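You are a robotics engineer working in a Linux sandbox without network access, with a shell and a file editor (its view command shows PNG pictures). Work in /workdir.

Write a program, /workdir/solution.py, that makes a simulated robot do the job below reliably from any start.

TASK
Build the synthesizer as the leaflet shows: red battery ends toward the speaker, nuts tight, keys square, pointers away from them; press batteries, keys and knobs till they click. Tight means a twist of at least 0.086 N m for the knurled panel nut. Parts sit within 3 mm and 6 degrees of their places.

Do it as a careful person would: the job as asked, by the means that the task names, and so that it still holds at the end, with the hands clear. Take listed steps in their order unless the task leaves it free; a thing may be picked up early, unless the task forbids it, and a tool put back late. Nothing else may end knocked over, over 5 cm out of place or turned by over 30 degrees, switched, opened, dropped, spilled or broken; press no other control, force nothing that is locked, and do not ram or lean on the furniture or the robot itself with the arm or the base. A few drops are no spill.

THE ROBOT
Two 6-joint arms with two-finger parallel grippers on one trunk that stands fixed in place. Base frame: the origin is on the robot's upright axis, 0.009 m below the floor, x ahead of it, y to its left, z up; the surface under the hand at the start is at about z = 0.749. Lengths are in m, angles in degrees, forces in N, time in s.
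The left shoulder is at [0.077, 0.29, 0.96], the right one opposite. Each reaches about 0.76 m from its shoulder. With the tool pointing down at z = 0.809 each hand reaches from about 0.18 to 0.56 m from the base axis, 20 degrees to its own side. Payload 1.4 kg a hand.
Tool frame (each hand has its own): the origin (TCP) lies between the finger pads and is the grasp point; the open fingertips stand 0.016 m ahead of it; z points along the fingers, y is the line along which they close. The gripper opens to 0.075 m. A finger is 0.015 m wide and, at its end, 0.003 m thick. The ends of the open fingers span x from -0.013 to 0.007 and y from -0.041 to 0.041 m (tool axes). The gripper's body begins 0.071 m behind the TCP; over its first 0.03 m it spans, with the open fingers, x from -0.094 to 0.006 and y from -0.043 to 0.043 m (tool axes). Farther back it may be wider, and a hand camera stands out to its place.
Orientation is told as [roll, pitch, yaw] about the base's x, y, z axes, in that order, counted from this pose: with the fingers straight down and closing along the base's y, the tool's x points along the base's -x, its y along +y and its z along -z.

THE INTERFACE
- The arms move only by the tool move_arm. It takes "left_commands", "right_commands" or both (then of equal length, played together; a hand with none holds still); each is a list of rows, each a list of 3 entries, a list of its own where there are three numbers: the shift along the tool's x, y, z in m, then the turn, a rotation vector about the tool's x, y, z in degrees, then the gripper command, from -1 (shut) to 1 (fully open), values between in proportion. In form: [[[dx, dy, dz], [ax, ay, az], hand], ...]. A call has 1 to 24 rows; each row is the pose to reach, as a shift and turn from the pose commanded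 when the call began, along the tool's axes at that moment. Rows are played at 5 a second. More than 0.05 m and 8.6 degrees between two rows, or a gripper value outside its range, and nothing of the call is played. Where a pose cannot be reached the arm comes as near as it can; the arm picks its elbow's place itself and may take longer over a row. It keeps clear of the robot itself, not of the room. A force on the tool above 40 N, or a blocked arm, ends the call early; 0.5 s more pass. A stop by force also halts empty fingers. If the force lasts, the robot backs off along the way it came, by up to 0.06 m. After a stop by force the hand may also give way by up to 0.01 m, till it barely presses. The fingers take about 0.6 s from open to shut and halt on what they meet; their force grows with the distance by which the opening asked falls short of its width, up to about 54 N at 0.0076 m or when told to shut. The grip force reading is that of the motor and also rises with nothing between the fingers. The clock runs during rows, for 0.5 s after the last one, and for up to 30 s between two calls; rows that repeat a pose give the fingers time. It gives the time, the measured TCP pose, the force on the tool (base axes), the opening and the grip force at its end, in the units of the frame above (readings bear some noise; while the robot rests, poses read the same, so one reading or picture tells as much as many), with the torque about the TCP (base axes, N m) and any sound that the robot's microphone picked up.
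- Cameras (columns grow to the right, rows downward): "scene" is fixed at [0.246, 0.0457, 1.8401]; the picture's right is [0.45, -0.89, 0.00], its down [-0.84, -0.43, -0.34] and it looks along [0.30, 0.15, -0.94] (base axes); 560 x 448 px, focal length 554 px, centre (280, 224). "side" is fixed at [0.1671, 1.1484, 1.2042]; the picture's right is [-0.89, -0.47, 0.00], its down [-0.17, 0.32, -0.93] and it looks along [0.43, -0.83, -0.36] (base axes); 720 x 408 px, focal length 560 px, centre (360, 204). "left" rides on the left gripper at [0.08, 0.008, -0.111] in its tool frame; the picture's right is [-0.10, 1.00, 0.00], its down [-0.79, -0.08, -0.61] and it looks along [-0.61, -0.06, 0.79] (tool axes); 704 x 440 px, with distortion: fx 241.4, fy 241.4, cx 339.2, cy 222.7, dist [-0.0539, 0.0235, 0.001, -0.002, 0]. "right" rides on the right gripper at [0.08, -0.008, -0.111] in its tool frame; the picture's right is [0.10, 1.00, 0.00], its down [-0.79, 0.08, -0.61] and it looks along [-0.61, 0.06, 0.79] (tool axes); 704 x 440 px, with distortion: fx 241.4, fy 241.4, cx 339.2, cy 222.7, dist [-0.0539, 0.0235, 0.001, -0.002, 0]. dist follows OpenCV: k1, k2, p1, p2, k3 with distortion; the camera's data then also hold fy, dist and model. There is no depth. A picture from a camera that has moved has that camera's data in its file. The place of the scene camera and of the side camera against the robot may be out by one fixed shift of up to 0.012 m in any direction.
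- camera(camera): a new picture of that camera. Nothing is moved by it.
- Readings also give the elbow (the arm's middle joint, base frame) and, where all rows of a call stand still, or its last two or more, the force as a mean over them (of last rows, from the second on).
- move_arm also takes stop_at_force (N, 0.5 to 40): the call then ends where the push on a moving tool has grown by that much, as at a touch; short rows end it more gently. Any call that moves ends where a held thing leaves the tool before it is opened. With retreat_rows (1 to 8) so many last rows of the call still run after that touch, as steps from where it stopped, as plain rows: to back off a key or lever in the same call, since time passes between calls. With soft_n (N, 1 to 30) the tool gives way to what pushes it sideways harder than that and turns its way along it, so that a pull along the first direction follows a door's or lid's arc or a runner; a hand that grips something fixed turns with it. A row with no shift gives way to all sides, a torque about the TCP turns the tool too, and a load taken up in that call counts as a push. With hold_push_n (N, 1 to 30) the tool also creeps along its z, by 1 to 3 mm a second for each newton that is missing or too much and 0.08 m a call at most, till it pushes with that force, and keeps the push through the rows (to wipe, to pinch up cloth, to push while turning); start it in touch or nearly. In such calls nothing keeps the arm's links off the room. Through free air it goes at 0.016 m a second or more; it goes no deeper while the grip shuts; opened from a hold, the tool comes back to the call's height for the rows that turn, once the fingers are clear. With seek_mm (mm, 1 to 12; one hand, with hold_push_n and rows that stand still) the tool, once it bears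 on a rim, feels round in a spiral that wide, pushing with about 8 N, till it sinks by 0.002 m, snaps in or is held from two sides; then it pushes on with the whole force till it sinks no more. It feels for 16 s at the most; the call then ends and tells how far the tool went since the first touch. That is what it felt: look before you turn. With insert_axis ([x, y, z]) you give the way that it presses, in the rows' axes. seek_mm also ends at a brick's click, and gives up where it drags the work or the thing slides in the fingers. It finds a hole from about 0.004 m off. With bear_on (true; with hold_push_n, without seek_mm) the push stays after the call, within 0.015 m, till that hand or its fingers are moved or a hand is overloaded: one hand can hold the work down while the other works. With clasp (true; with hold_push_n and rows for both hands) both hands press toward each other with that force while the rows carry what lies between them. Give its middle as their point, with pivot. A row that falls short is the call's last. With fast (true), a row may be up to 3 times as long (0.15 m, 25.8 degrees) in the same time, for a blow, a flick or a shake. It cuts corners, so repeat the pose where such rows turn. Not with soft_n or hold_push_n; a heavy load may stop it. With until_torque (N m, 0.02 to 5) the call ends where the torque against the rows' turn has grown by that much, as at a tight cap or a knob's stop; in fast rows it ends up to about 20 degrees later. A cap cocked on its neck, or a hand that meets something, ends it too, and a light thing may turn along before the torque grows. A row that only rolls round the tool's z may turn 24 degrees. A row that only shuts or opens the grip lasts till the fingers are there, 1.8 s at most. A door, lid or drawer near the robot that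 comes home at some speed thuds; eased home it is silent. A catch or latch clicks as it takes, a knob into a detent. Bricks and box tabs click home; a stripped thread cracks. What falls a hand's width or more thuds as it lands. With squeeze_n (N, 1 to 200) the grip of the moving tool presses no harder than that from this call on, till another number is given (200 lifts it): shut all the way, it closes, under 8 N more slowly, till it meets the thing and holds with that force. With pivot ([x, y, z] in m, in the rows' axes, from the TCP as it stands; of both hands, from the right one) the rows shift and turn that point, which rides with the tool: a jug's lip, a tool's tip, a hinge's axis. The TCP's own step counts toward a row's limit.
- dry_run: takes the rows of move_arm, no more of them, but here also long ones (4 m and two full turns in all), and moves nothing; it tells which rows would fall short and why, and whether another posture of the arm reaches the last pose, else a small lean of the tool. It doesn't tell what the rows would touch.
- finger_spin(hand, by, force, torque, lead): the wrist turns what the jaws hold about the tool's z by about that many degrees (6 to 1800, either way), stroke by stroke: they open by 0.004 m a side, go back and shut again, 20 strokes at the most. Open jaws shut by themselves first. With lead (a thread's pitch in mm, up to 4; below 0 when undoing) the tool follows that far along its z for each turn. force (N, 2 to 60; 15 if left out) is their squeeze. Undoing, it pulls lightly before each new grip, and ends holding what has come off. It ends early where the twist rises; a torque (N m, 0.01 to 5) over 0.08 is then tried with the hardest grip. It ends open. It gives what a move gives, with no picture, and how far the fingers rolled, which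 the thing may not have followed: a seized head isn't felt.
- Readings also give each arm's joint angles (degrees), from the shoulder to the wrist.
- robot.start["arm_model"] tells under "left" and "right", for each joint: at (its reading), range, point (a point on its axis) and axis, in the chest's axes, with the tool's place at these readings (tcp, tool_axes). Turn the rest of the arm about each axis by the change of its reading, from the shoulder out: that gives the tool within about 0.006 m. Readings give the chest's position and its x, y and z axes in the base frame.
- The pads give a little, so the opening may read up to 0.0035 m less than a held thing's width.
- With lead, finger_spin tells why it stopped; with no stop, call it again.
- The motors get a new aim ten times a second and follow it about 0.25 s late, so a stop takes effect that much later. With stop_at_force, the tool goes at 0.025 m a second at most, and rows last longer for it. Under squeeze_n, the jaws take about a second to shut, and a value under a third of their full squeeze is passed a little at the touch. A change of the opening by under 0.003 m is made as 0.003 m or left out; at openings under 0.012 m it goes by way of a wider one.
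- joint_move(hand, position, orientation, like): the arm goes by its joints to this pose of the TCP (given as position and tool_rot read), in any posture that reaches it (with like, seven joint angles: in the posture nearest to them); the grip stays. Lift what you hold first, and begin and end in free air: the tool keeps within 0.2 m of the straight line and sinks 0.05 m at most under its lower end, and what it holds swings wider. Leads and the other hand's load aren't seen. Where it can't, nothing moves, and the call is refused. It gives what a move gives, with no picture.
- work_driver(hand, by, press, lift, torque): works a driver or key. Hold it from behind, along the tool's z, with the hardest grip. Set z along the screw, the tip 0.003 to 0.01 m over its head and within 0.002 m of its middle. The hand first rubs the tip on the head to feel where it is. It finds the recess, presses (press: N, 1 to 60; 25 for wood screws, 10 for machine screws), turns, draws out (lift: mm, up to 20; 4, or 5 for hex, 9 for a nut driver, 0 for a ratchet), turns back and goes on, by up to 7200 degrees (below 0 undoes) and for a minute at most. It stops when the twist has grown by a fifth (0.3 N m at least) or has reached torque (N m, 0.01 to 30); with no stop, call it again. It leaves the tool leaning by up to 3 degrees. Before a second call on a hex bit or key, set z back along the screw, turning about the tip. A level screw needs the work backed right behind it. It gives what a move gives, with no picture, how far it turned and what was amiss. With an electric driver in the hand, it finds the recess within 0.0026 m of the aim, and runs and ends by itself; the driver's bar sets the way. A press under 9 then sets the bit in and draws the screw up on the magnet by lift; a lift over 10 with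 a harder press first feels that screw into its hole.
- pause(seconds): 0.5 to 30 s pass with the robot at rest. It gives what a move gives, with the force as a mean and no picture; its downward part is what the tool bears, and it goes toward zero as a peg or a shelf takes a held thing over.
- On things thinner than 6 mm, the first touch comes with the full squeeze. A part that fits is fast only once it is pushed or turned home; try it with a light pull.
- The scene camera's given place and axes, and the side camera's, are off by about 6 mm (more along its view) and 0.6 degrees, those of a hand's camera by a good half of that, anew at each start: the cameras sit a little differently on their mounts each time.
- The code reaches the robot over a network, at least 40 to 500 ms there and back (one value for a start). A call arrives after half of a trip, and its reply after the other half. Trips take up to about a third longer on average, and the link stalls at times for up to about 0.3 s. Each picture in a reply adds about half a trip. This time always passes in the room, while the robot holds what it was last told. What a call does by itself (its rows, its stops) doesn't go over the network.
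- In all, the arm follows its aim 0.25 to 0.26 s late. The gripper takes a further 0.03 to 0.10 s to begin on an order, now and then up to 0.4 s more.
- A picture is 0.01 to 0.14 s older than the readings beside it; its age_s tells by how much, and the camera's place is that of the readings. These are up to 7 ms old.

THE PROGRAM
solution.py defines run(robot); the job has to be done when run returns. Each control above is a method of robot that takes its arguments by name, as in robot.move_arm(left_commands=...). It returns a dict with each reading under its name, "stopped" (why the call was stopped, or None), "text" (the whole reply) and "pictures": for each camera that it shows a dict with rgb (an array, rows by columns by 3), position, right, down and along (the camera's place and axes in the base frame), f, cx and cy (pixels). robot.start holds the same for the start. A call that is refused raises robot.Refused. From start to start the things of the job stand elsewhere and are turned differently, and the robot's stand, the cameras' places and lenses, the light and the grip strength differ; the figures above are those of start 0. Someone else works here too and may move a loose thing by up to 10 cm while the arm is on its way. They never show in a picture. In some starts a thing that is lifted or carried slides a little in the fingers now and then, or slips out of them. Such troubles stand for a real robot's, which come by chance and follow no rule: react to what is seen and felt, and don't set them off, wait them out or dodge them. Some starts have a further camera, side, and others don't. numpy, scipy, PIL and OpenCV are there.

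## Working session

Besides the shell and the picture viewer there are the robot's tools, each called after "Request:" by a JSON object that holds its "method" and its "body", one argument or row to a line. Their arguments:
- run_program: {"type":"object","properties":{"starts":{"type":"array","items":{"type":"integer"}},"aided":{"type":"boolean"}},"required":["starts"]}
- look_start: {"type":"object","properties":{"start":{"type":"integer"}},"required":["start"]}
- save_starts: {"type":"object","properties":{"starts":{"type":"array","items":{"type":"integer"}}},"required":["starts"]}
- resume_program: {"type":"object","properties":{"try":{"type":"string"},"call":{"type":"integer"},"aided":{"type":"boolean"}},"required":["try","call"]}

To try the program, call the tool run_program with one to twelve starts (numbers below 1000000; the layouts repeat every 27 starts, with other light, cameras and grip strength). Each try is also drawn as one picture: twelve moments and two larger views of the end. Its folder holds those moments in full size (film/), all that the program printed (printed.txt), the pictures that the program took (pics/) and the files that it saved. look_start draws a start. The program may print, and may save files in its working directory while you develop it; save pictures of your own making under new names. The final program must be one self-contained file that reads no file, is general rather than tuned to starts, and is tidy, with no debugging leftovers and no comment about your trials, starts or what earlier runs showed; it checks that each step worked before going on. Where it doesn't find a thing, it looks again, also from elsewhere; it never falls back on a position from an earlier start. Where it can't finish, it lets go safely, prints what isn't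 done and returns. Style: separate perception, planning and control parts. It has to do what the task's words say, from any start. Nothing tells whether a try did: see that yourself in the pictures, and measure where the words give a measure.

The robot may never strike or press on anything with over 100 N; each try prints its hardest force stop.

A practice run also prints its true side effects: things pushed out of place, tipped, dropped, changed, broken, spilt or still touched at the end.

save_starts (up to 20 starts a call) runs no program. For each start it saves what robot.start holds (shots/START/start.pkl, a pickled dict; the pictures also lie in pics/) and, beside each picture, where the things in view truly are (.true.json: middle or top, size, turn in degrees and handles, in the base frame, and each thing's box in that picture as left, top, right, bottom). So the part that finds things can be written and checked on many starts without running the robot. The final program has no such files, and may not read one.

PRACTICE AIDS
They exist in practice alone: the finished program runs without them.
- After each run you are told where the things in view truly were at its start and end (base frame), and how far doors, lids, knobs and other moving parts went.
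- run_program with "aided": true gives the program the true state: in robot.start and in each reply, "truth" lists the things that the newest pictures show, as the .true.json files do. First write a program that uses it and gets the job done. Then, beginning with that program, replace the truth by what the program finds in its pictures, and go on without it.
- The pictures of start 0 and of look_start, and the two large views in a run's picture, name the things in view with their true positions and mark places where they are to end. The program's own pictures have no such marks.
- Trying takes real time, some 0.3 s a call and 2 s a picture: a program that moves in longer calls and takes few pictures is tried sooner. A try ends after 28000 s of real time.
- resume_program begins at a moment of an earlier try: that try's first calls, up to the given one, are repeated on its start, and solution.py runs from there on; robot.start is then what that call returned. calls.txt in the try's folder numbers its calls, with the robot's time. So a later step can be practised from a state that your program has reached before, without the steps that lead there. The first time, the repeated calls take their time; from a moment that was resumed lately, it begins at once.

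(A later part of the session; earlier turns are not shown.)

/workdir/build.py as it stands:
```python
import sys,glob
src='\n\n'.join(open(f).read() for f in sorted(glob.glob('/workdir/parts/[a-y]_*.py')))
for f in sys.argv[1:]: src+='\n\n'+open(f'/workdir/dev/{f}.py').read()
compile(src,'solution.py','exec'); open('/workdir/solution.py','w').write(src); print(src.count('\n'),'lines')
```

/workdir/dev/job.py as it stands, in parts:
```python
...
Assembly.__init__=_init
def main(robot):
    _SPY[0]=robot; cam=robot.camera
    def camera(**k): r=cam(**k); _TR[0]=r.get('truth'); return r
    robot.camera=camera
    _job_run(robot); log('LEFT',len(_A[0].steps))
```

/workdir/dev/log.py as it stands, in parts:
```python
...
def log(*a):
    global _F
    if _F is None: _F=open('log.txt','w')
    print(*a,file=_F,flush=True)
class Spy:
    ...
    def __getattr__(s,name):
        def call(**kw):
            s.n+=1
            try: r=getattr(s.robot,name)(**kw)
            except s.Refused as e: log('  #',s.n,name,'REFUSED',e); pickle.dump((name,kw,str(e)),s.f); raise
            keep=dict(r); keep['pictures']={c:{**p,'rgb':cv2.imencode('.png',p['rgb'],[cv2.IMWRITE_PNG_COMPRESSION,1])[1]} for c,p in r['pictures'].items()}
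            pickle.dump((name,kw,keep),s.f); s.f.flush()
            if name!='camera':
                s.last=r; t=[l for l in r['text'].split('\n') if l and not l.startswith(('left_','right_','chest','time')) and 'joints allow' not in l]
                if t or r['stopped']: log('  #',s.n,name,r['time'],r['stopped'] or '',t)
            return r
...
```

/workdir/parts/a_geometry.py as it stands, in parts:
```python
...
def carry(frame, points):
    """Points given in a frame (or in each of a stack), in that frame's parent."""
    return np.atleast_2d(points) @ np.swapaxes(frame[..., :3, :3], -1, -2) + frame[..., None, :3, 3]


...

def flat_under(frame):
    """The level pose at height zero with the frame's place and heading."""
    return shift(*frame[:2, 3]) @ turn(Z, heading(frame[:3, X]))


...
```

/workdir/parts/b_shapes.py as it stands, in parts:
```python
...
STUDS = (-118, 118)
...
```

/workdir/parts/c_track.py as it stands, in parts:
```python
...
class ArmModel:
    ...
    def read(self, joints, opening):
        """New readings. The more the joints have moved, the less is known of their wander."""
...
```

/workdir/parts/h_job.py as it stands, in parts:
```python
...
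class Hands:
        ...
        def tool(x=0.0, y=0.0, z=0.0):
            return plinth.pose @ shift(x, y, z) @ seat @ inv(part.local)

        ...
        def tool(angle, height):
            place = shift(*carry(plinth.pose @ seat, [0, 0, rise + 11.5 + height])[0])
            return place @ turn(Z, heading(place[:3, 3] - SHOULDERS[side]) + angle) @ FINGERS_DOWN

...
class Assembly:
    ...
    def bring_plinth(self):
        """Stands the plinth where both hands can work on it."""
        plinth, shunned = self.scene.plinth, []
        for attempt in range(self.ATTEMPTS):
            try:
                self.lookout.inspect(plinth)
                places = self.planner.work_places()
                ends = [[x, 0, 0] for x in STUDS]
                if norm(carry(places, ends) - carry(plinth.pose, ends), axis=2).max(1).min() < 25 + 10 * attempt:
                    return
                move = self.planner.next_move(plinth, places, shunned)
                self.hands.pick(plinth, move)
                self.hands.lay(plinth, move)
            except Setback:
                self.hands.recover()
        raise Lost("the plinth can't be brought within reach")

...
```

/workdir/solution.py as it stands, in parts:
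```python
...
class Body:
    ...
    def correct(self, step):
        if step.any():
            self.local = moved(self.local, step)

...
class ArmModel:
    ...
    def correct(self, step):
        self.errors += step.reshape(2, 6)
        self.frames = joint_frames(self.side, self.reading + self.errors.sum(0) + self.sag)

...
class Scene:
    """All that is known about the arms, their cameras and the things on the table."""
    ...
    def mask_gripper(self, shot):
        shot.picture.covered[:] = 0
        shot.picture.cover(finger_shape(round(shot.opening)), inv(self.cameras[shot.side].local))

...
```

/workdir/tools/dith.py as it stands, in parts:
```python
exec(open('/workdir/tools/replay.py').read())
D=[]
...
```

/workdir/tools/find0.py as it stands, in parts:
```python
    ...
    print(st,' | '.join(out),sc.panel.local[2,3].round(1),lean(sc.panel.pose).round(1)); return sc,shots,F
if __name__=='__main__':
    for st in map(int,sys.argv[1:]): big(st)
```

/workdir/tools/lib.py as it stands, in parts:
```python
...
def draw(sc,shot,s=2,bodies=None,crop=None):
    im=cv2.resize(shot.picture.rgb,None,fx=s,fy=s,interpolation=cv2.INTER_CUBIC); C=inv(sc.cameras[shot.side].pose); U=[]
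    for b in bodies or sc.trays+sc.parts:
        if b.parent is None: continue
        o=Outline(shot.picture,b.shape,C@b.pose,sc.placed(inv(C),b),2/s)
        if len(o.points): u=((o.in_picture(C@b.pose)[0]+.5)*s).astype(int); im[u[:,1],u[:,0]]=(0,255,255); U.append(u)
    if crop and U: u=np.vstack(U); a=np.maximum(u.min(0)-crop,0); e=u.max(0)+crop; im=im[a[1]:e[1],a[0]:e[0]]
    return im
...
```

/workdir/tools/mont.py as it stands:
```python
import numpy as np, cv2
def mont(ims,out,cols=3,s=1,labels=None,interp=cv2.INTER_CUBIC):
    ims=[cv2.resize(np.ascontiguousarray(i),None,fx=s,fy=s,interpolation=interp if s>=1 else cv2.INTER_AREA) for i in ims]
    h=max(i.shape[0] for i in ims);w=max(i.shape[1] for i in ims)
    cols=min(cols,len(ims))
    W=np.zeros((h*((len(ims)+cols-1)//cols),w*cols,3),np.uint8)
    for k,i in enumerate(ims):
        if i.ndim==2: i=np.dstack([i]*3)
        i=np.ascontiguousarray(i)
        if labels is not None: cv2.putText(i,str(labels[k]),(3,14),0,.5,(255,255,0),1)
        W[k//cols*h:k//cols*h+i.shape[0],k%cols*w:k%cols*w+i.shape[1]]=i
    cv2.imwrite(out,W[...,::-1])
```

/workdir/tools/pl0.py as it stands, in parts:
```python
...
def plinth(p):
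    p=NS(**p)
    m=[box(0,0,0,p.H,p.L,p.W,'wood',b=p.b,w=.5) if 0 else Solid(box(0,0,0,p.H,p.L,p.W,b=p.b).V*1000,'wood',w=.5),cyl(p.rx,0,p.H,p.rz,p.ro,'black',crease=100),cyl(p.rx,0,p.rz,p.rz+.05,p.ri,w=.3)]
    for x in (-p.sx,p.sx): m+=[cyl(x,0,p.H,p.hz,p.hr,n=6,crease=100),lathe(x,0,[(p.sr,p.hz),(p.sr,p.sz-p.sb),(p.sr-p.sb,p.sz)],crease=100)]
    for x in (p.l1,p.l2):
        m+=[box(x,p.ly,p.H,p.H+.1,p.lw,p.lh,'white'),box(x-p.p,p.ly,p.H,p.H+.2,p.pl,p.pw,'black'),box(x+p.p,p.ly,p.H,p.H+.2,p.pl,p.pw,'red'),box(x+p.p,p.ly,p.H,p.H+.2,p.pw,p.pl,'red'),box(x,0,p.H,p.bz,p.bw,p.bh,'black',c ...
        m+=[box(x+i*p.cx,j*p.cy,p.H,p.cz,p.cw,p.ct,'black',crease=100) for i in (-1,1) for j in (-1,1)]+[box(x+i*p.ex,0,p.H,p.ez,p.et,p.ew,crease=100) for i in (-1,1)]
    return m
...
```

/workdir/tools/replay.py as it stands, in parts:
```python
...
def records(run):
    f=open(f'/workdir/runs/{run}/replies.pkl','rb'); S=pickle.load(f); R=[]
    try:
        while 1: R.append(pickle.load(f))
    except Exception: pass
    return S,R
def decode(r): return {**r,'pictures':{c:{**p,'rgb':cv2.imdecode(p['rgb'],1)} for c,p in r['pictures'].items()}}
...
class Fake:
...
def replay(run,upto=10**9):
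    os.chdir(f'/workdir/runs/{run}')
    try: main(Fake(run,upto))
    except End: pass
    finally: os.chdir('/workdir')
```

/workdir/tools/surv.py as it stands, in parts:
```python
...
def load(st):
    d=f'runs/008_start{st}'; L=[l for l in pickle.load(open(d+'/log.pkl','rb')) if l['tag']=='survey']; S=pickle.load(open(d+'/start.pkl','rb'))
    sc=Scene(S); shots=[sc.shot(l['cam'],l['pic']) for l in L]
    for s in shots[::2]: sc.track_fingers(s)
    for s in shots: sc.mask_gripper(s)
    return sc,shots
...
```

```bash
cd /workdir && cat runs/015_start8/log.txt | cut -c1-170; python -m pyflakes solution.py 2>&1 | head
```

```text
> bring_plinth #2 t4
> inspect plinth #2 t4
> survey #2 t4
   long_thing True left tray in table [489.  391.9   0. ] [0.7 0.  0. ]
   long_thing True plinth in table [287.4  96.2   0. ] [16.6  0.   0. ]
   long_thing True circuit board in table [578.9 367.2  14.5] [-102.8   -2.2   -9.1]
   long_thing True right tray in table [ 455.6 -157.8    0. ] [-2.1  0.   0. ]
   long_thing True front panel in table [ 553.9 -156.6   16.2] [-92.   -0.1  -1.3]
     sight speaker 0 0.80@360,520,t0 0.49@360,518,t0
     sight battery 0 0.81@278,425,t1 0.79@318,420,t0 -0.02@303,434,t0
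     sight red knob 0 0.65@363,-195,t0 0.28@318,434,t90
     sight yellow knob 0 0.73@308,-140,t0 -0.06@401,-128,t0
     sight green knob 0 0.46@401,-128,t0 0.13@219,-114,t0
     sight blue knob 0 0.69@219,-114,t0 0.03@455,-6,t0
     sight key 0 0.86@484,-186,t0 0.86@473,-150,t0 0.81@474,-101,t0 0.80@455,-6,t0 0.76@503,-52,t0 0.47@233,-15,t90
     sight nut 0 0.60@355,-262,t0 0.55@234,-18,t0 0.51@355,-262,t0
   survey  
      left tray in table [488.6 392.8   0. ] [1.2 0.  0. ] 
      right tray in table [ 456.6 -149.6    0. ] [-2.  0.  0.] 
      plinth in table [286.8  96.5   0. ] [16.7  0.   0. ] [true d [ 0.8 -1.5 -5. ] yaw -0.3 tilt 0]
      battery in table [278.3 424.6  10.9] [80.2  0.9  0. ] [true d [-0.7 -0.4 -1.1] yaw 0.2 tilt 9]
      battery in table [317.7 419.6   7.9] [86.6  0.5  0. ] [true d [-0.3 -0.4 -4.1] yaw -0.4 tilt 9]
      speaker in table [359.6 520.4  19.6] [ 0.  -0.1  0.4] [true d [-0.4  0.4 -3.5] yaw 138.0 tilt 0]
      circuit board in table [578.8 367.6  14.4] [-102.6   -2.2   -9.4] [true d [-1.2 -0.4 -4.6] yaw 0.4 tilt 9]
      front panel in table [ 552.1 -153.4   16.2] [-92.    0.1  -0.8] [true d [ 1.1 -1.4 -6.4] yaw 0.0 tilt 0]
      nut in table [ 355.1 -262.1   14.5] [-1.4  0.1 -0. ] [true d [ 2.1 -2.1 -4.5] yaw 70.6 tilt 0]
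      nut in table [233.9 -17.7   6.2] [-2.9  0.1  0.1] [true d [ 0.9 -3.7 -4.9] yaw -29.9 tilt 0]
      red knob in table [ 363.2 -194.6   15.7] [26.  -0.1  0.1] [true d [ 2.2 -1.6 -5.3] yaw -0.0 tilt 0]
      yellow knob in table [ 307.9 -140.2    7.7] [77.9 -0.   0. ] [true d [ 1.9 -1.2 -5.3] yaw 0.9 tilt 0]
      green knob in table [ 400.5 -128.3   16.1] [-106.2    0.1    0.1] [true d [ 1.5 -2.3 -4.9] yaw 3.8 tilt 0]
      blue knob in table [ 219.  -113.6    8.2] [102.   -0.2  -0.2] 
      key in table [ 484.5 -186.3   15.4] [44.6  0.3  0.1] [true d [ 1.5 -2.3 -3.7] yaw -88.4 tilt 0]
      key in table [ 473.1 -150.4   15.3] [88.5  0.3  0.2] [true d [ 2.1 -1.4 -3.8] yaw -179.5 tilt 0]
      key in table [ 473.9 -100.9   15.7] [-1.8  0.2 -0.1] [true d [ 0.9 -1.9 -3.4] yaw 90.2 tilt 0]
      key in table [454.5  -5.8   7.3] [97.6  0.   0.2] [true d [ 1.5 -1.8 -3.7] yaw -90.4 tilt 0]
      key in table [502.9 -52.5  14.9] [23.1  0.1 -0. ] [true d [ 0.9 -1.5 -4.2] yaw -179.9 tilt 0]
   inspect  plinth in table [287.2  97.9   0. ] [16.8  0.   0. ][true d [ 1.2 -0.1 -4.7] yaw -0.2 tilt 0]
> pick plinth Move(0.2 left w21 t0 x9 final to [292. 144. 737.] -90) #50 t86
     see #52 plinth 0.65/0.51
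     see #54 plinth 0.64/0.47
   grip 20.4 
> lay plinth Move(0.2 left w21 t0 x9 final to [292. 144. 737.] -90) #58 t103
     see #60 plinth 0.73/0.46
   see_load  [  3.6  -0.1   0.1  -0.5 -14.9  -0.9]
   ease 5 [-1.8 -0.2 -3.3]
> inspect plinth #63 t115
   inspect  plinth in table [289.8 143.7   0. ] [-89.8   0.    0. ][true d [ 0.8 -1.3 -4.3] yaw 0.2 tilt 0]
> install battery  #69 t124
> inspect battery  #69 t124
     sight battery 0 0.89@279,423,t1 0.60@317,418,t0
   inspect  battery in table [278.8 423.3   7.7] [79.9  0.7  0. ][true d [-0.2 -1.7 -3.5] yaw -0.1 tilt 9]
   sits False [-211.5  -10.4  -21.    -1.1    0.1  169.8] [true d [-0.2 -1.7 -3.5] yaw -0.1 tilt 9]
> pick battery Move(0.3 left w14 t0 x0 final to [289. 212. 767.] -90) #75 t133
     see #77 battery 0.77/0.89
     see #79 battery 0.75/0.90
   grip 12.9 
> fit battery Move(0.3 left w14 t0 x0 final to [289. 212. 767.] -90) #82 t148
     see #85 plinth 0.70/0.48
     see #87 battery 0.86/0.46
   see_load  [ 0.6  0.3  0.3  0.5 -0.8  0.1]
     see #87 plinth 0.67/0.40
Traceback (most recent call last):
  File "solution.py", line 1961, in run
    try: main(spy)
         ~~~~^^^^^
  File "solution.py", line 2025, in main
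    _job_run(robot); log('LEFT',len(_A[0].steps))
    ~~~~~~~~^^^^^^^
  File "solution.py", line 1903, in run
    assembly.build()
    ~~~~~~~~~~~~~~^^
  File "solution.py", line 1818, in build
    self.install(part, seat)
    ~~~~~~~~~~~~^^^^^^^^^^^^
  File "solution.py", line 1985, in g
    try: r=f(self,*a,**k)
           ~^^^^^^^^^^^^^
  File "solution.py", line 1862, in install
    fast = self.hands.fit(part, move) if move.final else self.hands.lay(part, move)
           ~~~~~~~~~~~~~~^^^^^^^^^^^^
  File "solution.py", line 1985, in g
    try: r=f(self,*a,**k)
           ~^^^^^^^^^^^^^
  File "solution.py", line 1720, in fit
    if norm(carry(aimed, GAUGE) - carry(tool(*offset, clear), GAUGE), axis=1).max() < 1:
                         ^^^^^
NameError: name 'GAUGE' is not defined

cpu 19 calls 87 time 159.6
python3.13: No module named pyflakes
```

```bash
cd /workdir && python - <<'E'
s=open('parts/h_job.py').read()
s=s.replace("if norm(carry(aimed, GAUGE) - carry(tool(*offset, clear), GAUGE), axis=1).max() < 1:","if apart(aimed @ part.local, tool(*offset, clear) @ part.local, max(part.shape.radius, 25)) < 1:")
s=s.replace('''                ends = [[x, 0, 0] for x in STUDS]
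                if norm(carry(places, ends) - carry(plinth.pose, ends), axis=2).max(1).min() < 25 + 10 * attempt:''','''                if apart(places, plinth.pose, STUDS[1]).min() < 25 + 10 * attempt:''')
open('parts/h_job.py','w').write(s)
s=open('parts/a_geometry.py').read()
s=s.replace('''def flat_under''','''def apart(first, second, reach):
    """How far apart two poses lie, seen from above, at that distance along their x."""
    ends = [[-reach, 0, 0], [reach, 0, 0]]
    return norm((carry(first, ends) - carry(second, ends))[..., :2], axis=-1).max(-1)


def flat_under''')
open('parts/a_geometry.py','w').write(s)
E
cat >> build.py <<'E'
import symtable,builtins
top=symtable.symtable(src,'s','exec'); names={s.get_name() for s in top.get_symbols() if s.is_assigned() or s.is_imported()}|set(dir(builtins))
def walk(t):
    for s in t.get_symbols():
        if s.is_global() and s.get_name() not in names: print('UNDEFINED',s.get_name(),'in',t.get_name())
    for c in t.get_children(): walk(c)
walk(top)
E
python build.py log job
```

```text
2030 lines
```

Request:
{"method": "run_program", "body": {
  "starts": [8,24],
  "aided": true
}}

```text
start 8: the program ran to its end; ended at 789 s after 407 calls; force stops 11, the hardest at 57 N; side effects: none; picture: runs/016_start8/film.png
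truly, at the start (base frame, m): synthesizer plinth middle [0.286, 0.098, 0.775], turned 17.0 degrees; speaker middle [0.36, 0.52, 0.76], turned -138.0 degrees; circuit board middle [0.58, 0.368, 0.768], turned -103.0 degrees; front panel middle [0.551, -0.152, 0.761], turned -92.0 degrees; battery middle [0.318, 0.42, 0.749], turned 87.0 degrees; battery middle [0.279, 0.425, 0.749], turned 80.0 degrees; knurled panel nut middle [0.353, -0.26, 0.756], turned -72.0 degrees; knurled panel nut middle [0.233, -0.014, 0.748], turned 27.0 degrees; key cap middle [0.453, -0.004, 0.748], turned -172.0 degrees; key cap middle [0.473, -0.099, 0.756], turned -92.0 degrees; key cap middle [0.471, -0.149, 0.756], turned -92.0 degrees; key cap middle [0.502, -0.051, 0.756], turned -157.0 degrees; key cap middle [0.483, -0.184, 0.756], turned 133.0 degrees; red knob middle [0.361, -0.193, 0.758], turned 26.0 degrees; yellow knob middle [0.306, -0.139, 0.75], turned 77.0 degrees; green knob middle [0.399, -0.126, 0.758], turned -110.0 degrees
truly, at the end (base frame, m): synthesizer plinth middle [0.283, 0.153, 0.775], turned -92.0 degrees; speaker middle [0.282, 0.085, 0.77], turned -148.0 degrees; circuit board middle [0.283, 0.153, 0.796], turned -92.0 degrees; front panel middle [0.552, -0.154, 0.761], turned -92.0 degrees; battery middle [0.283, 0.161, 0.771], turned -91.0 degrees; battery middle [0.285, 0.223, 0.772], turned -91.0 degrees; knurled panel nut middle [0.353, -0.26, 0.756], turned -72.0 degrees; knurled panel nut middle [0.233, -0.014, 0.748], turned 27.0 degrees; key cap middle [0.453, -0.004, 0.748], turned -172.0 degrees; key cap middle [0.473, -0.099, 0.756], turned -92.0 degrees; key cap middle [0.471, -0.149, 0.756], turned -92.0 degrees; key cap middle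 [0.502, -0.051, 0.756], turned -157.0 degrees; key cap middle [0.483, -0.184, 0.756], turned 133.0 degrees; red knob middle [0.361, -0.193, 0.758], turned 26.0 degrees; yellow knob middle [0.306, -0.139, 0.75], turned 77.0 degrees; green knob middle [0.399, -0.126, 0.758], turned -110.0 degrees
Stopped: the plinth can't be brought within reach. Not done: front panel, nut, nut, red knob, yellow knob, green knob, blue knob, key, key, key, key, key

start 24: the program ran to its end; ended at 1590 s after 664 calls; force stops 0; side effects: none; picture: runs/016_start24/film.png
truly, at the start (base frame, m): synthesizer plinth middle [0.397, 0.223, 0.768], turned 145.0 degrees; speaker middle [0.257, 0.397, 0.745], turned 2.0 degrees; circuit board middle [0.592, 0.449, 0.765], turned -95.0 degrees; front panel middle [0.526, -0.145, 0.755], turned -100.0 degrees; battery middle [0.484, 0.576, 0.75], turned 104.0 degrees; battery middle [0.506, 0.34, 0.75], turned -24.0 degrees; knurled panel nut middle [0.323, -0.019, 0.75], turned 104.0 degrees; knurled panel nut middle [0.324, -0.209, 0.75], turned 155.0 degrees; key cap middle [0.492, -0.013, 0.75], turned 110.0 degrees; key cap middle [0.456, -0.082, 0.75], turned -100.0 degrees; key cap middle [0.448, -0.132, 0.75], turned -100.0 degrees; key cap middle [0.464, -0.186, 0.75], turned -163.0 degrees; key cap middle [0.451, -0.229, 0.75], turned -99.0 degrees; red knob middle [0.236, -0.087, 0.743], turned 49.0 degrees; yellow knob middle [0.211, -0.001, 0.743], turned 79.0 degrees; green knob middle [0.347, 0.028, 0.743], turned 9.0 degrees
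truly, at the end (base frame, m): synthesizer plinth middle [0.308, 0.208, 0.768], turned -89.0 degrees; speaker middle [0.309, 0.14, 0.763], turned -58.0 degrees; circuit board middle [0.307, 0.208, 0.789], turned -89.0 degrees; front panel middle [0.307, 0.208, 0.788], turned -90.0 degrees; battery middle [0.307, 0.216, 0.764], turned -90.0 degrees; battery middle [0.307, 0.278, 0.764], turned -89.0 degrees; knurled panel nut middle [0.323, -0.018, 0.75], turned 104.0 degrees; knurled panel nut middle [0.306, 0.326, 0.796], turned -113.0 degrees; key cap middle [0.491, -0.012, 0.75], turned 110.0 degrees; key cap middle [0.456, -0.082, 0.75], turned -100.0 degrees; key cap middle [0.447, -0.131, 0.75], turned -100.0 degrees; key cap middle [0.464, -0.186, 0.75], turned -163.0 degrees; key cap middle [0.451, -0.228, 0.75], turned -99.0 degrees; red knob middle [0.236, -0.087, 0.743], turned 49.0 degrees; yellow knob middle [0.211, -0.001, 0.743], turned 79.0 degrees; green knob middle [0.347, 0.028, 0.743], turned 9.0 degrees
Stopped: the nut can't be brought home. Not done: nut, red knob, yellow knob, green knob, blue knob, key, key, key, key, key
```

```bash
cd /workdir && cat > tools/lg.sh <<'E'
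#!/bin/bash
# lg.sh RUN FROMPATTERN NLINES : compact log
sed -n "/$2/,\$p" /workdir/runs/$1/log.txt | grep -v '^      [a-z]' | sed 's/^ *//; s/  */ /g; s/\[ /[/g' | awk '/^(>|!!|cpu|Trace|LEFT)/{printf "\n"} {printf "%s; ", $0}' | head -${3:-60} | cut -c1-${4:-520}
E
chmod +x tools/lg.sh; tools/lg.sh 016_start8 'install battery' 45
```

```text
> install battery #68 t120; 
> inspect battery #68 t120; sight battery 0 0.90@279,423,t1 0.65@318,418,t1; inspect battery in table [279.3 423.5 7.2] [80.2 0.8 -0. ][true d [0.3 -1.5 -3.5] yaw 0.2 tilt 9]; sits False [-212.8 -10.3 -21.5 -1.2 0.1 170.1] [true d [0.3 -1.5 -3.5] yaw 0.2 tilt 9]; 
> pick battery Move(0.4 left w14 t0 x0 final to [290. 211. 767.] -90) #74 t130; see #76 battery 0.78/0.91; see #78 battery 0.75/0.90; grip 13.1 ; 
> fit battery Move(0.4 left w14 t0 x0 final to [290. 211. 767.] -90) #81 t144; # 82 move_arm 145.6 stopped in row 6 (left hand): the held thing left the tool; the commanded pose is now the measured one ['stopped in row 6 (left hand): the held thing left the tool; the commanded pose is now the measured one']; 
!! fit Setback stopped in row 6 (left hand): the held thing left the tool; the commanded pose is now the measured one #82; 
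> recover #82 t146; 
> inspect battery #84 t148; sight battery 0 0.83@259,410,t2 0.65@318,418,t3; inspect battery in table [258.6 410.1 6.9] [69.3 2.1 0. ][true d [0.6 -1.9 -3.8] yaw 0.3 tilt 162]; sits False [-199.2 -31.5 -21.8 -3. 0.5 159.3] [true d [0.6 -1.9 -3.8] yaw 0.3 tilt 162]; 
> pick battery Move(2.9 left w14 t20 x3 final to [290. 211. 767.] -90) #92 t160; see #94 battery 0.78/0.92; see #96 battery 0.70/0.91; grip 13.3 ; 
> fit battery Move(2.9 left w14 t20 x3 final to [290. 211. 767.] -90) #99 t174; see #102 plinth 0.72/0.33; see #106 battery 0.89/0.47; see_load [0.6 0.2 -0.6 -0. 0.3 0.8]; see #106 plinth 0.72/0.30; ease 2 [0.5 0. 8.9]; # 109 move_arm 201.0 ['heard: snap']; press snapped True; fit True ; see #113 plinth 0.70/0.41; see #113 battery 0.86/0.83; sits True [0. 0.1 2.5 1.2 -0.7 0.1] [true d [0.5 -2.1 -2.2] yaw 0.2 tilt 162]; sits True [0. 0.1 2.5 1.2 -0.7 0.1] [true d [0.5 -2.1 -2.2] yaw 0.2 tilt 162]; 
> install battery #113 t205; 
> inspect battery #113 t205; sight battery 0 0.83@319,418,t2; inspect battery in table [318.8 418.3 6.2] [86.2 1.9 -0. ][true d [0.8 -1.7 -4.2] yaw -0.8 tilt 9]; sits False [-269.9 28.9 -22.5 -2.9 0.1 176.1] [true d [0.8 -1.7 -4.2] yaw -0.8 tilt 9]; 
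> pick battery Move(0.4 left w14 t0 x0 final to [290. 148. 767.] -90) #119 t215; see #121 battery 0.75/0.91; see #123 battery 0.73/0.89; grip 12.9 ; 
> fit battery Move(0.4 left w14 t0 x0 final to [290. 148. 767.] -90) #126 t230; see #129 plinth 0.74/0.56; see #133 battery 0.87/0.46; see_load [1.4 0.3 -0. 0.7 -0.9 0.2]; see #133 plinth 0.75/0.47; # 134 move_arm 254.9 ['heard: snap']; ease 2 [0.4 0.8 4.9]; press snapped True; fit True ; see #138 plinth 0.73/0.58; see #138 battery 0.86/0.70; sits True [-0.7 0.1 1.9 -0. 0.8 0.2] [true d [1.5 -1.7 -1.8] yaw 0.3 tilt 12]; sits True [-0.7 0.1 1.9 -0. 0.8 0.2] [true d [1.5 -1.7 -1.8] yaw 0.3 tilt 12]; 
> install speaker #138 t258; 
> inspect speaker #138 t258; sight speaker 0 0.86@360,518,t0 0.17@374,477,t62; inspect speaker in table [360.1 518.3 18.8] [-7.8 -0.3 0.3][true d [0.1 -1.7 -2.5] yaw 130.2 tilt 0]; sits False [-445.5 70.4 -9.4 0.5 -0.1 82.1] [true d [0.1 -1.7 -2.5] yaw 130.2 tilt 0]; 
> pick speaker Move(0.1 left w40 t0 x0 final to [290. 73. 767.] -15) #144 t269; see #146 speaker 0.78/0.77; see #148 speaker 0.73/0.77; grip 39.0 ; 
> fit speaker Move(0.1 left w40 t0 x0 final to [290. 73. 767.] -15) #152 t292; see #154 plinth 0.67/0.72; see #158 speaker 0.70/0.61; see_load [0.4 0.4 -0.6 1. -0.4 -0.3]; see #158 plinth 0.68/0.61; ease 2 [0.6 0.1 4. ]; fit False ; see #162 plinth 0.69/0.69; see #162 speaker 0.68/0.77; sits True [-0.1 0.2 1.4 1.1 -1.4 74.2] [true d [1.4 -2.3 -1.7] yaw 131.2 tilt 0]; sits True [-0.1 0.2 1.4 1.1 -1.4 74.2] [true d [1.4 -2.3 -1.7] yaw 131.2 tilt 0]; 
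> install circuit board #162 t316; 
> inspect circuit board #162 t316; inspect circuit board in table [579. 368. 14.7] [-102.5 -2.1 -9.2][true d [-1. -0. -2.6] yaw 0.5 tilt 9]; sits False [-227.5 288.8 -27.6 -9.4 -1.1 -12.6] [true d [-1. -0. -2.6] yaw 0.5 tilt 9]; 
> pick circuit board Move(2.5 left w13 t20 x3 final to [290. 141. 781.] -90) #168 t325; see #171 board 0.55/0.69; ease 8 [3.7 -1.2 5.2]; ease 8 [-1.7 0.1 -3.9]; see #175 board 0.52/0.60; ease 8 [2.5 0.8 4.9]; ease 8 [1.2 0.7 2.5]; grip 13.0 ; 
> fit circuit board Move(2.5 left w13 t20 x3 final to [290. 141. 781.] -90) #179 t355; see #181 plinth 0.68/0.20; ease 8 [-0.5 1.1 -2.1]; see #185 board 0.64/0.51; see_load [5.5 0.2 2.6 -0.4 -0.4 -0.2]; see #185 plinth NO 0.93/0.04; see #185 plinth NO 0.94/0.04; see #188 board 0.63/0.51; see_load [5.5 0.2 2.6 -0.4 -0.3 -0.2]; see #188 plinth NO 0.88/0.05; see #188 plinth NO 0.88/0.04; ease 2 [0.6 0.8 3.3]; fit False ; see #193 board 0.64/0.64; see #193 plinth 0.77/0.14; see #193 board 0.64/0.64; sits True [-2.1 0.2
> install front panel #193 t389; 
> inspect front panel #193 t389; inspect front panel in table [552.7 -153.5 17.4] [-91.9 0.1 -0.9][true d [1.7 -1.5 -3.5] yaw 0.1 tilt 0]; sits False [293.1 263.2 -34.3 -0.9 0.1 -2. ] [true d [1.7 -1.5 -3.5] yaw 0.1 tilt 0]; 
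> pick front panel Move(1.0 right w58 t10 x22 final to [289. 139. 790.] -90) #201 t405; see #203 panel NO 0.33/0.92; 
!! pick Setback the front panel isn't where it was #203; 
> recover #203 t409; 
> inspect front panel #205 t411; inspect front panel in table [553.1 -154.3 17.4] [-91.9 0.1 -0.9][true d [2.1 -2.3 -3.4] yaw 0.1 tilt 0]; sits False [293.9 263.5 -34.3 -0.9 0.1 -2. ] [true d [2.1 -2.3 -3.4] yaw 0.1 tilt 0]; 
> pick front panel Move(4.5 right w58 t30 x5 final to [289. 139. 790.] -90) #211 t423; see #213 panel 0.68/0.81; ease 8 [3.9 -4.4 -2.9]; ease 8 [2.2 -3. -3.3]; ease 8 [2.3 -2.4 -3.4]; see #217 panel 0.78/0.81; ease 8 [2.4 -1.7 -1.8]; ease 8 [1.3 -1.2 -1.1]; grip 57.1 ; 
> fit front panel Move(4.5 right w58 t30 x5 final to [289. 139. 790.] -90) #221 t448; see #223 board NO 0.45/0.38; see #223 plinth NO 0.00/0.00; see #223 board NO 0.46/0.38; see #223 plinth NO 0.00/0.00; 
!! fit Displaced the plinth isn't where it was #223; 
> recover #223 t452; 
> lay front panel Move(0.0 right w58 t30 x5 relay to [554. -154. 756.] -92) #223 t452; see #225 panel 0.83/0.74; see_load [-0.9 0. -0.7 -0.1 0. -0.1]; ease 5 [2.4 -2.2 1.3]; 
> bring_plinth #228 t464; 
> inspect plinth #228 t464; inspect plinth in table [290.2 139.4 0. ] [-90. 0. 0.][true d [2.2 -3.6 -3.6] yaw 0.0 tilt 0]; 
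> pick plinth Move(18.1 left w21 t30 x4 final to [292. -24. 738.] -90) #235 t480; see #237 plinth 0.75/0.09; ease 8 [4.1 -4.1 13.8]; ease 8 [4.3 -4.1 13.7]; ease 8 [4.1 -4.2 13.4]; see #241 plinth 0.66/0.04; # 242 move_arm 498.5 stopped in row 4 (left hand): the force on the tool passed its limit at 46 N (the readings are from after the stop); the commanded pose is now the measured one ['stops so far: 1, the hardest at 46 N', 'stopped in row 4 (left hand): the force on the tool passed its limit at 46 N (the reading
!! pick Setback stopped in row 4 (left hand): the force on the tool passed its limit at 46 N (the readings are from after the stop); the commanded pose is now the measured one #242; 
> recover #242 t498; # 243 move_arm 499.6 ['stops so far: 1, the hardest at 46 N']; # 244 move_arm 500.7 ['stops so far: 1, the hardest at 46 N']; 
> inspect plinth #244 t501; # 245 move_arm 502.3 ['stops so far: 1, the hardest at 46 N']; # 246 joint_move 503.2 ['stops so far: 1, the hardest at 46 N']; # 247 move_arm 505.6 ['stops so far: 1, the hardest at 46 N']; # 249 move_arm 508.4 ['stops so far: 1, the hardest at 46 N']; # 251 move_arm 511.6 ['stops so far: 1, the hardest at 46 N']; inspect plinth in table [290.1 138.8 0. ] [-89.9 0. 0. ][true d [1.1 -4.2 -3.6] yaw 0.1 tilt 0]; 
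> pick plinth Move(17.8 left w21 t30 x4 final to [292. -24. 738.] -90) #252 t512; # 253 move_arm 516.9 ['stops so far: 1, the hardest at 46 N']; see #254 plinth 0.81/0.05; # 255 move_arm 521.2 ['stops so far: 1, the hardest at 46 N']; ease 8 [-2.5 3.4 13.6]; # 256 move_arm 524.7 ['stops so far: 1, the hardest at 46 N']; ease 8 [-3.6 3.8 10.8]; # 257 move_arm 528.2 ['stops so far: 1, the hardest at 46 N']; ease 8 [-3.6 3.6 10.7]; see #258 plinth 0.77/0.05; # 259 move_arm 529.6 stopped in row 2 (left hand): the force
!! pick Setback stopped in row 2 (left hand): the force on the tool passed its limit at 49 N (the readings are from after the stop); the commanded pose is now the measured one #259; 
> recover #259 t530; # 260 move_arm 530.8 ['stops so far: 2, the hardest at 49 N']; # 261 move_arm 531.9 ['stops so far: 2, the hardest at 49 N']; 
> inspect plinth #261 t532; # 262 move_arm 533.0 ['stops so far: 2, the hardest at 49 N']; # 263 joint_move 533.9 ['stops so far: 2, the hardest at 49 N']; # 264 move_arm 536.2 ['stops so far: 2, the hardest at 49 N']; # 266 move_arm 539.0 ['stops so far: 2, the hardest at 49 N']; # 268 move_arm 542.2 ['stops so far: 2, the hardest at 49 N']; inspect plinth in table [290.6 138.2 0. ] [-89.7 0. 0. ][true d [1.6 -3.8 -3.6] yaw 0.3 tilt 0]; 
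> pick plinth Move(18.3 left w21 t30 x4 final to [292. -24. 738.] -90) #269 t542; # 270 move_arm 547.6 ['stops so far: 2, the hardest at 49 N']; see #271 plinth 0.50/0.05; # 272 move_arm 551.9 ['stops so far: 2, the hardest at 49 N']; ease 8 [5.4 -6.2 7.6]; # 273 move_arm 555.4 ['stops so far: 2, the hardest at 49 N']; ease 8 [5. -6.2 6.5]; # 274 move_arm 559.0 ['stops so far: 2, the hardest at 49 N']; ease 8 [4.6 -6.1 6. ]; see #275 plinth 0.61/0.03; # 276 move_arm 560.5 stopped in row 3 (left hand): the force on 
!! pick Setback stopped in row 3 (left hand): the force on the tool passed its limit at 42 N (the readings are from after the stop); the commanded pose is now the measured one #276; 
```

```bash
cd /workdir && tools/lg.sh 016_start24 'install front' 24 900
```

```text
> install front panel #232 t529; 
> inspect front panel #232 t529; inspect front panel in table [516.2 -148.5 16.8] [-99.8 -0. -0.5][true d [-9.8 -3.5 0.7] yaw 0.2 tilt 0]; sits False [354.1 217.1 -34.9 -0.5 0. -10. ] [true d [-9.8 -3.5 0.7] yaw 0.2 tilt 0]; 
> pick front panel Move(1.4 right w58 t15 x23 final to [298. 205. 789.] -90) #239 t545; see #241 panel 0.69/0.89; see #243 panel 0.73/0.92; ease 8 [0.7 0.9 1.8]; grip 57.3 ; 
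> fit front panel Move(1.4 right w58 t15 x23 final to [298. 205. 789.] -90) #247 t564; see #249 board 0.56/0.40; see #249 plinth NO 0.00/0.00; ease 8 [0.3 -1. -3.5]; see #253 panel 0.81/0.88; see_load [-1.8 -0. -1.8 0.9 -0.6 -0.4]; see #253 board NO 0.00/0.00; see #253 plinth NO 0.00/0.00; see #253 board NO 0.00/0.00; see #253 plinth NO 0.00/0.00; ease 2 [1.5 1.1 4.7]; fit False ; see #258 panel 0.83/0.77; see #258 board 0.73/0.14; see #258 plinth 0.89/0.08; see #258 panel 0.83/0.79; sits True [-0.3 0. 1.1 -0.4 -0.4 -0.1] [true d [-8.5 -2.3 3.8] yaw 0.1 tilt 0]; sits True [-0.3 0. 1.1 -0.4 -0.4 -0.1] [true d [-8.5 -2.3 3.8] yaw 0.1 tilt 0]; 
> install nut #258 t590; 
> inspect nut #258 t590; sight nut 0 0.52@315,-212,t0 0.44@484,-248,t90; inspect nut in table [314.5 -211.7 14.4] [0.3 -0.1 0.1][true d [-9.5 -2.7 1.6] yaw -154.7 tilt 0]; sits False [535.2 13.1 -46.8 0.2 0. 90. ] [true d [-9.5 -2.7 1.6] yaw -154.7 tilt 0]; 
> pick nut Move(2.4 left w18 t20 x-2 final to [299. 323. 798.] 135) #264 t603; see #268 nut 0.36/0.79; ease 8 [2.3 -0.2 2.1]; ease 8 [1.5 -1.7 8.3]; ease 8 [0.9 -0.9 4.6]; see #272 nut 0.44/0.80; ease 8 [1.2 -0.9 1.8]; ease 8 [2. -2.8 0.7]; grip 14.7 ; 
> fit nut Move(2.4 left w18 t20 x-2 final to [299. 323. 798.] 135) #276 t642; see #278 panel 0.69/0.19; see #278 board NO 0.69/0.06; see #278 plinth NO 0.70/0.05; ease 8 [-3. -0.4 -2.5]; ease 8 [-2.5 -0.2 -1.5]; ease 8 [-2.1 -0.2 -2. ]; see #282 nut 0.70/0.50; see_load [2.6 -0.3 -0.2 -0.3 -1. -0.2]; see #282 panel 0.66/0.28; see #282 board 0.66/0.09; see #282 plinth NO 0.72/0.05; ease 8 [-2. -0.4 -0.6]; see #286 nut 0.72/0.49; see_load [2.5 -0.3 -0.1 -0.3 -0.9 0. ]; see #286 panel 0.68/0.25; see #286 board NO 0.67/0.08; see #286 plinth NO 0.70/0.06; ease 2 [0.9 0.6 11.8]; see #292 nut 0.74/0.47; see_load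 [2.3 -0.4 0.1 -0.5 -1. 0.2]; see #292 panel 0.69/0.25; see #292 board 0.66/0.08; see #292 plinth NO 0.74/0.06; ease 2 [1.7 0.3 11.7]; see #298 nut 0.75/0.46; see_load [2.3 -0.4 0.1 -0.7 -1.1 0.2]; see #298 panel 0.68/0.25; see #298 board NO 0.70/0.08; see #298 plinth NO 0.75/0.05; ease 2
!! fit Setback the nut doesn't go onto its seat #305; 
> recover #305 t728; 
> lay nut Move(0.0 left w18 t20 x-2 relay to [314. -211. 752.] 2) #305 t728; see #307 nut 0.66/0.46; see_load [2.3 -0.4 0.2 -0.6 -1.3 0.2]; ease 5 [1.4 -0.7 1.1]; 
> inspect nut #310 t741; sight nut 0 0.56@314,-210,t0 0.46@484,-248,t90; inspect nut in table [314.5 -209.7 14.3] [1. -0. 0.1][true d [-8.5 -3.7 1.4] yaw -142.0 tilt 0]; sits False [531.5 14.2 -46.9 0.1 0. 90.8] [true d [-8.5 -3.7 1.4] yaw -142.0 tilt 0]; 
> pick nut Move(2.4 left w18 t20 x-3 final to [299. 322. 798.] 120) #318 t758; see #322 nut 0.50/0.74; ease 8 [1.4 -0.5 2.1]; see #326 nut 0.55/0.74; ease 8 [0.8 -2.9 4.7]; ease 8 [0.8 -1.8 3.8]; grip 15.5 ; 
> fit nut Move(2.4 left w18 t20 x-3 final to [299. 322. 798.] 120) #330 t798; see #332 panel NO 0.42/0.20; see #332 board NO 0.31/0.04; see #332 plinth 0.80/0.10; ease 8 [-1.9 0.5 -1.2]; see #336 nut 0.64/0.47; see_load [0.2 -0.3 0.8 -2. -1.8 -0.6]; see #336 panel NO 0.39/0.15; see #336 board NO 0.36/0.03; see #336 plinth 0.82/0.08; ease 2 [0.1 0.9 6. ]; fit False ; see #340 panel 0.57/0.20; see #340 board NO 0.31/0.05; see #340 plinth NO 0.85/0.07; see #340 nut 0.65/0.74; sits True [-0.2 0.3 4. 4.6 2.3 -151.5] [true d [-8.9 -3.1 1.3] yaw -149.0 tilt 0]; sits False [-0.2 0.3 4. 4.6 2.3 -151.5] [true d [-8.9 -3.1 1.3] yaw -149.0 tilt 0]; 
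> tighten nut #340 t824; see #343 panel 0.66/0.18; see #343 board NO 0.82/0.02; see #343 plinth NO 0.79/0.06; grip 15.5 ; see #351 panel 0.51/0.17; see #351 board NO 0.77/0.01; see #351 plinth NO 0.78/0.05; grip 15.0 ; see #357 panel 0.55/0.17; see #357 board NO 0.77/0.01; see #357 plinth NO 0.76/0.05; grip 15.2 ; see #363 panel 0.52/0.17; see #363 board NO 0.78/0.01; see #363 plinth NO 0.77/0.05; grip 15.5 ; see #369 panel 0.52/0.18; see #369 board NO 0.79/0.01; see #369 plinth NO 0.79/0.05; grip 15.5 ; see #375 panel 0.52/0.17; see #375 board NO 0.73/0.01; see #375 plinth NO 0.77/0.05; grip 15.0 ; see #381 panel 0.51/0.17; see #381 board NO 0.76/0.02; see #381 plinth NO 0.77/0.04; grip 15.0 ; see #387 panel 0.55/0.17; see #387 board NO 0.79/0.01; see #387 plinth NO 0.75/0.04; grip 15.2 ; see #393 panel 0.53/0.18; see #393 board NO 0.79/0.01; see #393 plinth NO 0.78/0.05; grip 15.5 ; se
> install nut #451 t1102; 
> inspect nut #451 t1102; sight nut 0 0.31@317,-23,t0 0.31@315,-21,t0; sight nut 51 0.23@313,83,t90 0.19@305,69,t90; 
> survey #460 t1120; sight red knob 0 0.42@226,-94,t90; sight red knob 51 -0.00@307,272,t90 -0.17@262,249,t0; sight yellow knob 0 0.59@202,-4,t0 0.08@176,495,t90; sight green knob 0 0.55@338,24,t0 0.08@402,-276,t0; sight blue knob 0 0.79@402,-276,t0 -0.04@179,524,t90; sight key 0 0.79@443,-233,t90 0.77@448,-86,t0 0.76@456,-190,t0 0.75@440,-135,t0 0.61@483,-16,t0 0.37@182,520,t0; sight nut 0 0.47@402,-266,t90 0.41@439,-133,t61; survey ; sight nut 0 0.50@440,-231,t90 0.40@490,-249,t90; inspect nut in table [489.6 -248.8 16.1] [92.2 89.9 13.8][true d [166.6 -229.8 3.5] yaw -11.8 tilt 0]; sits False [336.8 186.8 -45.1 -120.9 12.7 121. ] [true d [166.6 -229.8 3.5] yaw -11.8 tilt 0]; 
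> pick nut Move(5.9 right w18 t70 x-9 relay to [256. 24. 744.] 120) #509 t1207; see #511 nut 0.49/0.86; ease 8 [-1.7 0.1 -2. ]; see #515 nut 0.44/0.85; ease 8 [0.8 -0.2 7.6]; ease 8 [2. -0.9 11.3]; 
!! pick Setback the fingers don't get down #517; 
> recover #517 t1235; 
> inspect nut #519 t1237; sight nut 0 0.46@441,-231,t91 0.44@490,-249,t90; inspect nut in table [490.2 -248.6 16.3] [-93.2 90. -172.6][true d [167.2 -229.6 3.8] yaw 162.8 tilt 0]; sits False [336.8 186.9 -44.9 -121.5 11.8 121.4] [true d [167.2 -229.6 3.8] yaw 162.8 tilt 0]; 
> pick nut Move(6.7 right w18 t70 x-9 relay to [388. -192. 752.] -60) #525 t1249; see #528 nut NO 0.29/0.80; 
```

```bash
cd /workdir && df -h . | tail -1; du -sh runs/016*; cat > tools/st.py <<'E'
exec(open('/workdir/tools/replay.py').read())
import shutil,types
def snap(sc):
    names={id(b):i for i,b in enumerate(sc.belief.members)}
    return [sc.belief.covariance.copy()]+[(names.get(id(b.parent)),b.local.copy()) if hasattr(b,'local') else (b.errors.copy(),b.reading,b.opening) for b in sc.belief.members]
def rebuild(run):
    """replays the run's own solution and stores the state before each picture"""
    os.makedirs('/tmp/rp',exist_ok=True); G={}; exec(open(f'/workdir/runs/{run}/solution.py').read(),G); R=Fake(run); f=open(f'/workdir/runs/{run}/states.pkl','wb'); o=G['Scene'].shot
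    def shot(s,side,d): pickle.dump((R.n,snap(s)),f); return o(s,side,d)
    G['Scene'].shot=shot; os.chdir('/tmp/rp')
    try: G['main'](R)
    except End: pass
    os.chdir('/workdir'); f.close()
class Run:
    def __init__(s,run):
        s.start,s.R=records(run); p=f'/workdir/runs/{run}/states.pkl'
        if not os.path.exists(p): rebuild(run)
        f=open(p,'rb'); s.S={}
        try:
            while 1: n,x=pickle.load(f); s.S[n]=x
        except Exception: pass
        s.sc=Scene(s.start)
    def shot(s,n):
        side=s.R[n-1][1]['camera']; sh=s.sc.shot(side,decode(s.R[n-1][2])['pictures'][side]); i=s.sc.belief.members.index(s.sc.arms[side])
        sh=sh._replace(opening=s.S[n][i+1][2]); s.sc.mask_gripper(sh); return sh
    def at(s,n):
        sc=s.sc; S=s.S[n]; M=sc.belief.members
        for b,x in zip(M,S[1:]):
            if len(x)==2: b.parent=None if x[0] is None else M[x[0]]; b.local=x[1].copy()
            else: b.read(x[1],x[2]); b.errors=x[0].copy(); b.correct(np.zeros(12))
        sc.belief.covariance=S[0].astype(float); sc.readings=[r[2] for r in s.R[:n] if r[0]!='camera'][-1]
        return s.shot(n)
    def truth(s,n): return s.R[n-1][2].get('truth')
if __name__=='__main__':
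    ims=[];L=[]
    for a in sys.argv[1:]:
        if 'start' in a: r=Run(a); continue
        sh=r.at(int(a)); ims.append(draw(r.sc,sh,1.3)[:400]); L.append(a)
    mont(ims,'/tmp/a.png',2,1,L)
E
sed -i 's/im\[u\[:,1\],u\[:,0\]\]=(0,255,255)/im[u[:,1],u[:,0]]=(255,0,255)/; s/b),2\/s)/b),3\/s)/' tools/lib.py
python - <<'E'
s=open('dev/job.py').read()
s=s.replace("def main(robot):","""_SF=[]
def _shot(s,side,d,_f=Scene.shot):
    if not _SF: _SF.append(open('states.pkl','wb'))
    names={id(b):i for i,b in enumerate(s.belief.members)}
    pickle.dump((_SPY[0].n,[s.belief.covariance]+[(names.get(id(b.parent)),b.local) if hasattr(b,'local') else (b.errors,b.reading,b.opening) for b in s.belief.members]),_SF[0]); _SF[0].flush()
    return _f(s,side,d)
Scene.shot=_shot
def main(robot):""")
open('dev/job.py','w').write(s)
s=open('dev/log.py').read()
s=s.replace("'chest','time'))","'chest','time','stop'))").replace("r['stopped'] or ''","(r['stopped'] or '').split('): ')[-1][:60]")
open('dev/log.py','w').write(s)
E
(python tools/st.py 016_start8 203 >/dev/null & python tools/st.py 016_start24 268 > /dev/null; wait); python tools/st.py 016_start8 203 223 016_start24 268 292 351 455
```

```text
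/dev/vda        252G  3.1G   79G   4% /
187M	runs/016_start24
125M	runs/016_start8Traceback (most recent call last):
  File "/workdir/tools/st.py", line 38, in <module>
    sh=r.at(int(a)); ims.append(draw(r.sc,sh,1.3)[:400]); L.append(a)
  File "/workdir/tools/st.py", line 27, in at
    sc=s.sc; S=s.S[n]; M=sc.belief.members
               ~~~^^^
KeyError: 455
```

View /tmp/a.png

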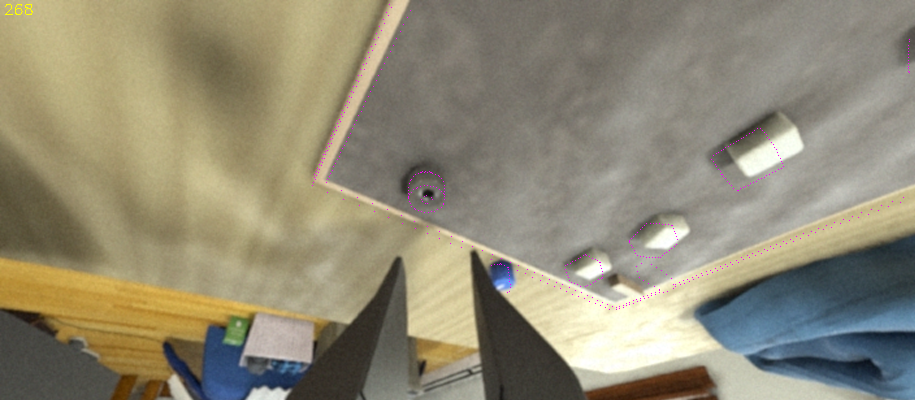

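```bash
cd /workdir && python tools/st.py 016_start8 203 223 016_start24 292 351 456 511
```

```text
(no output)
```

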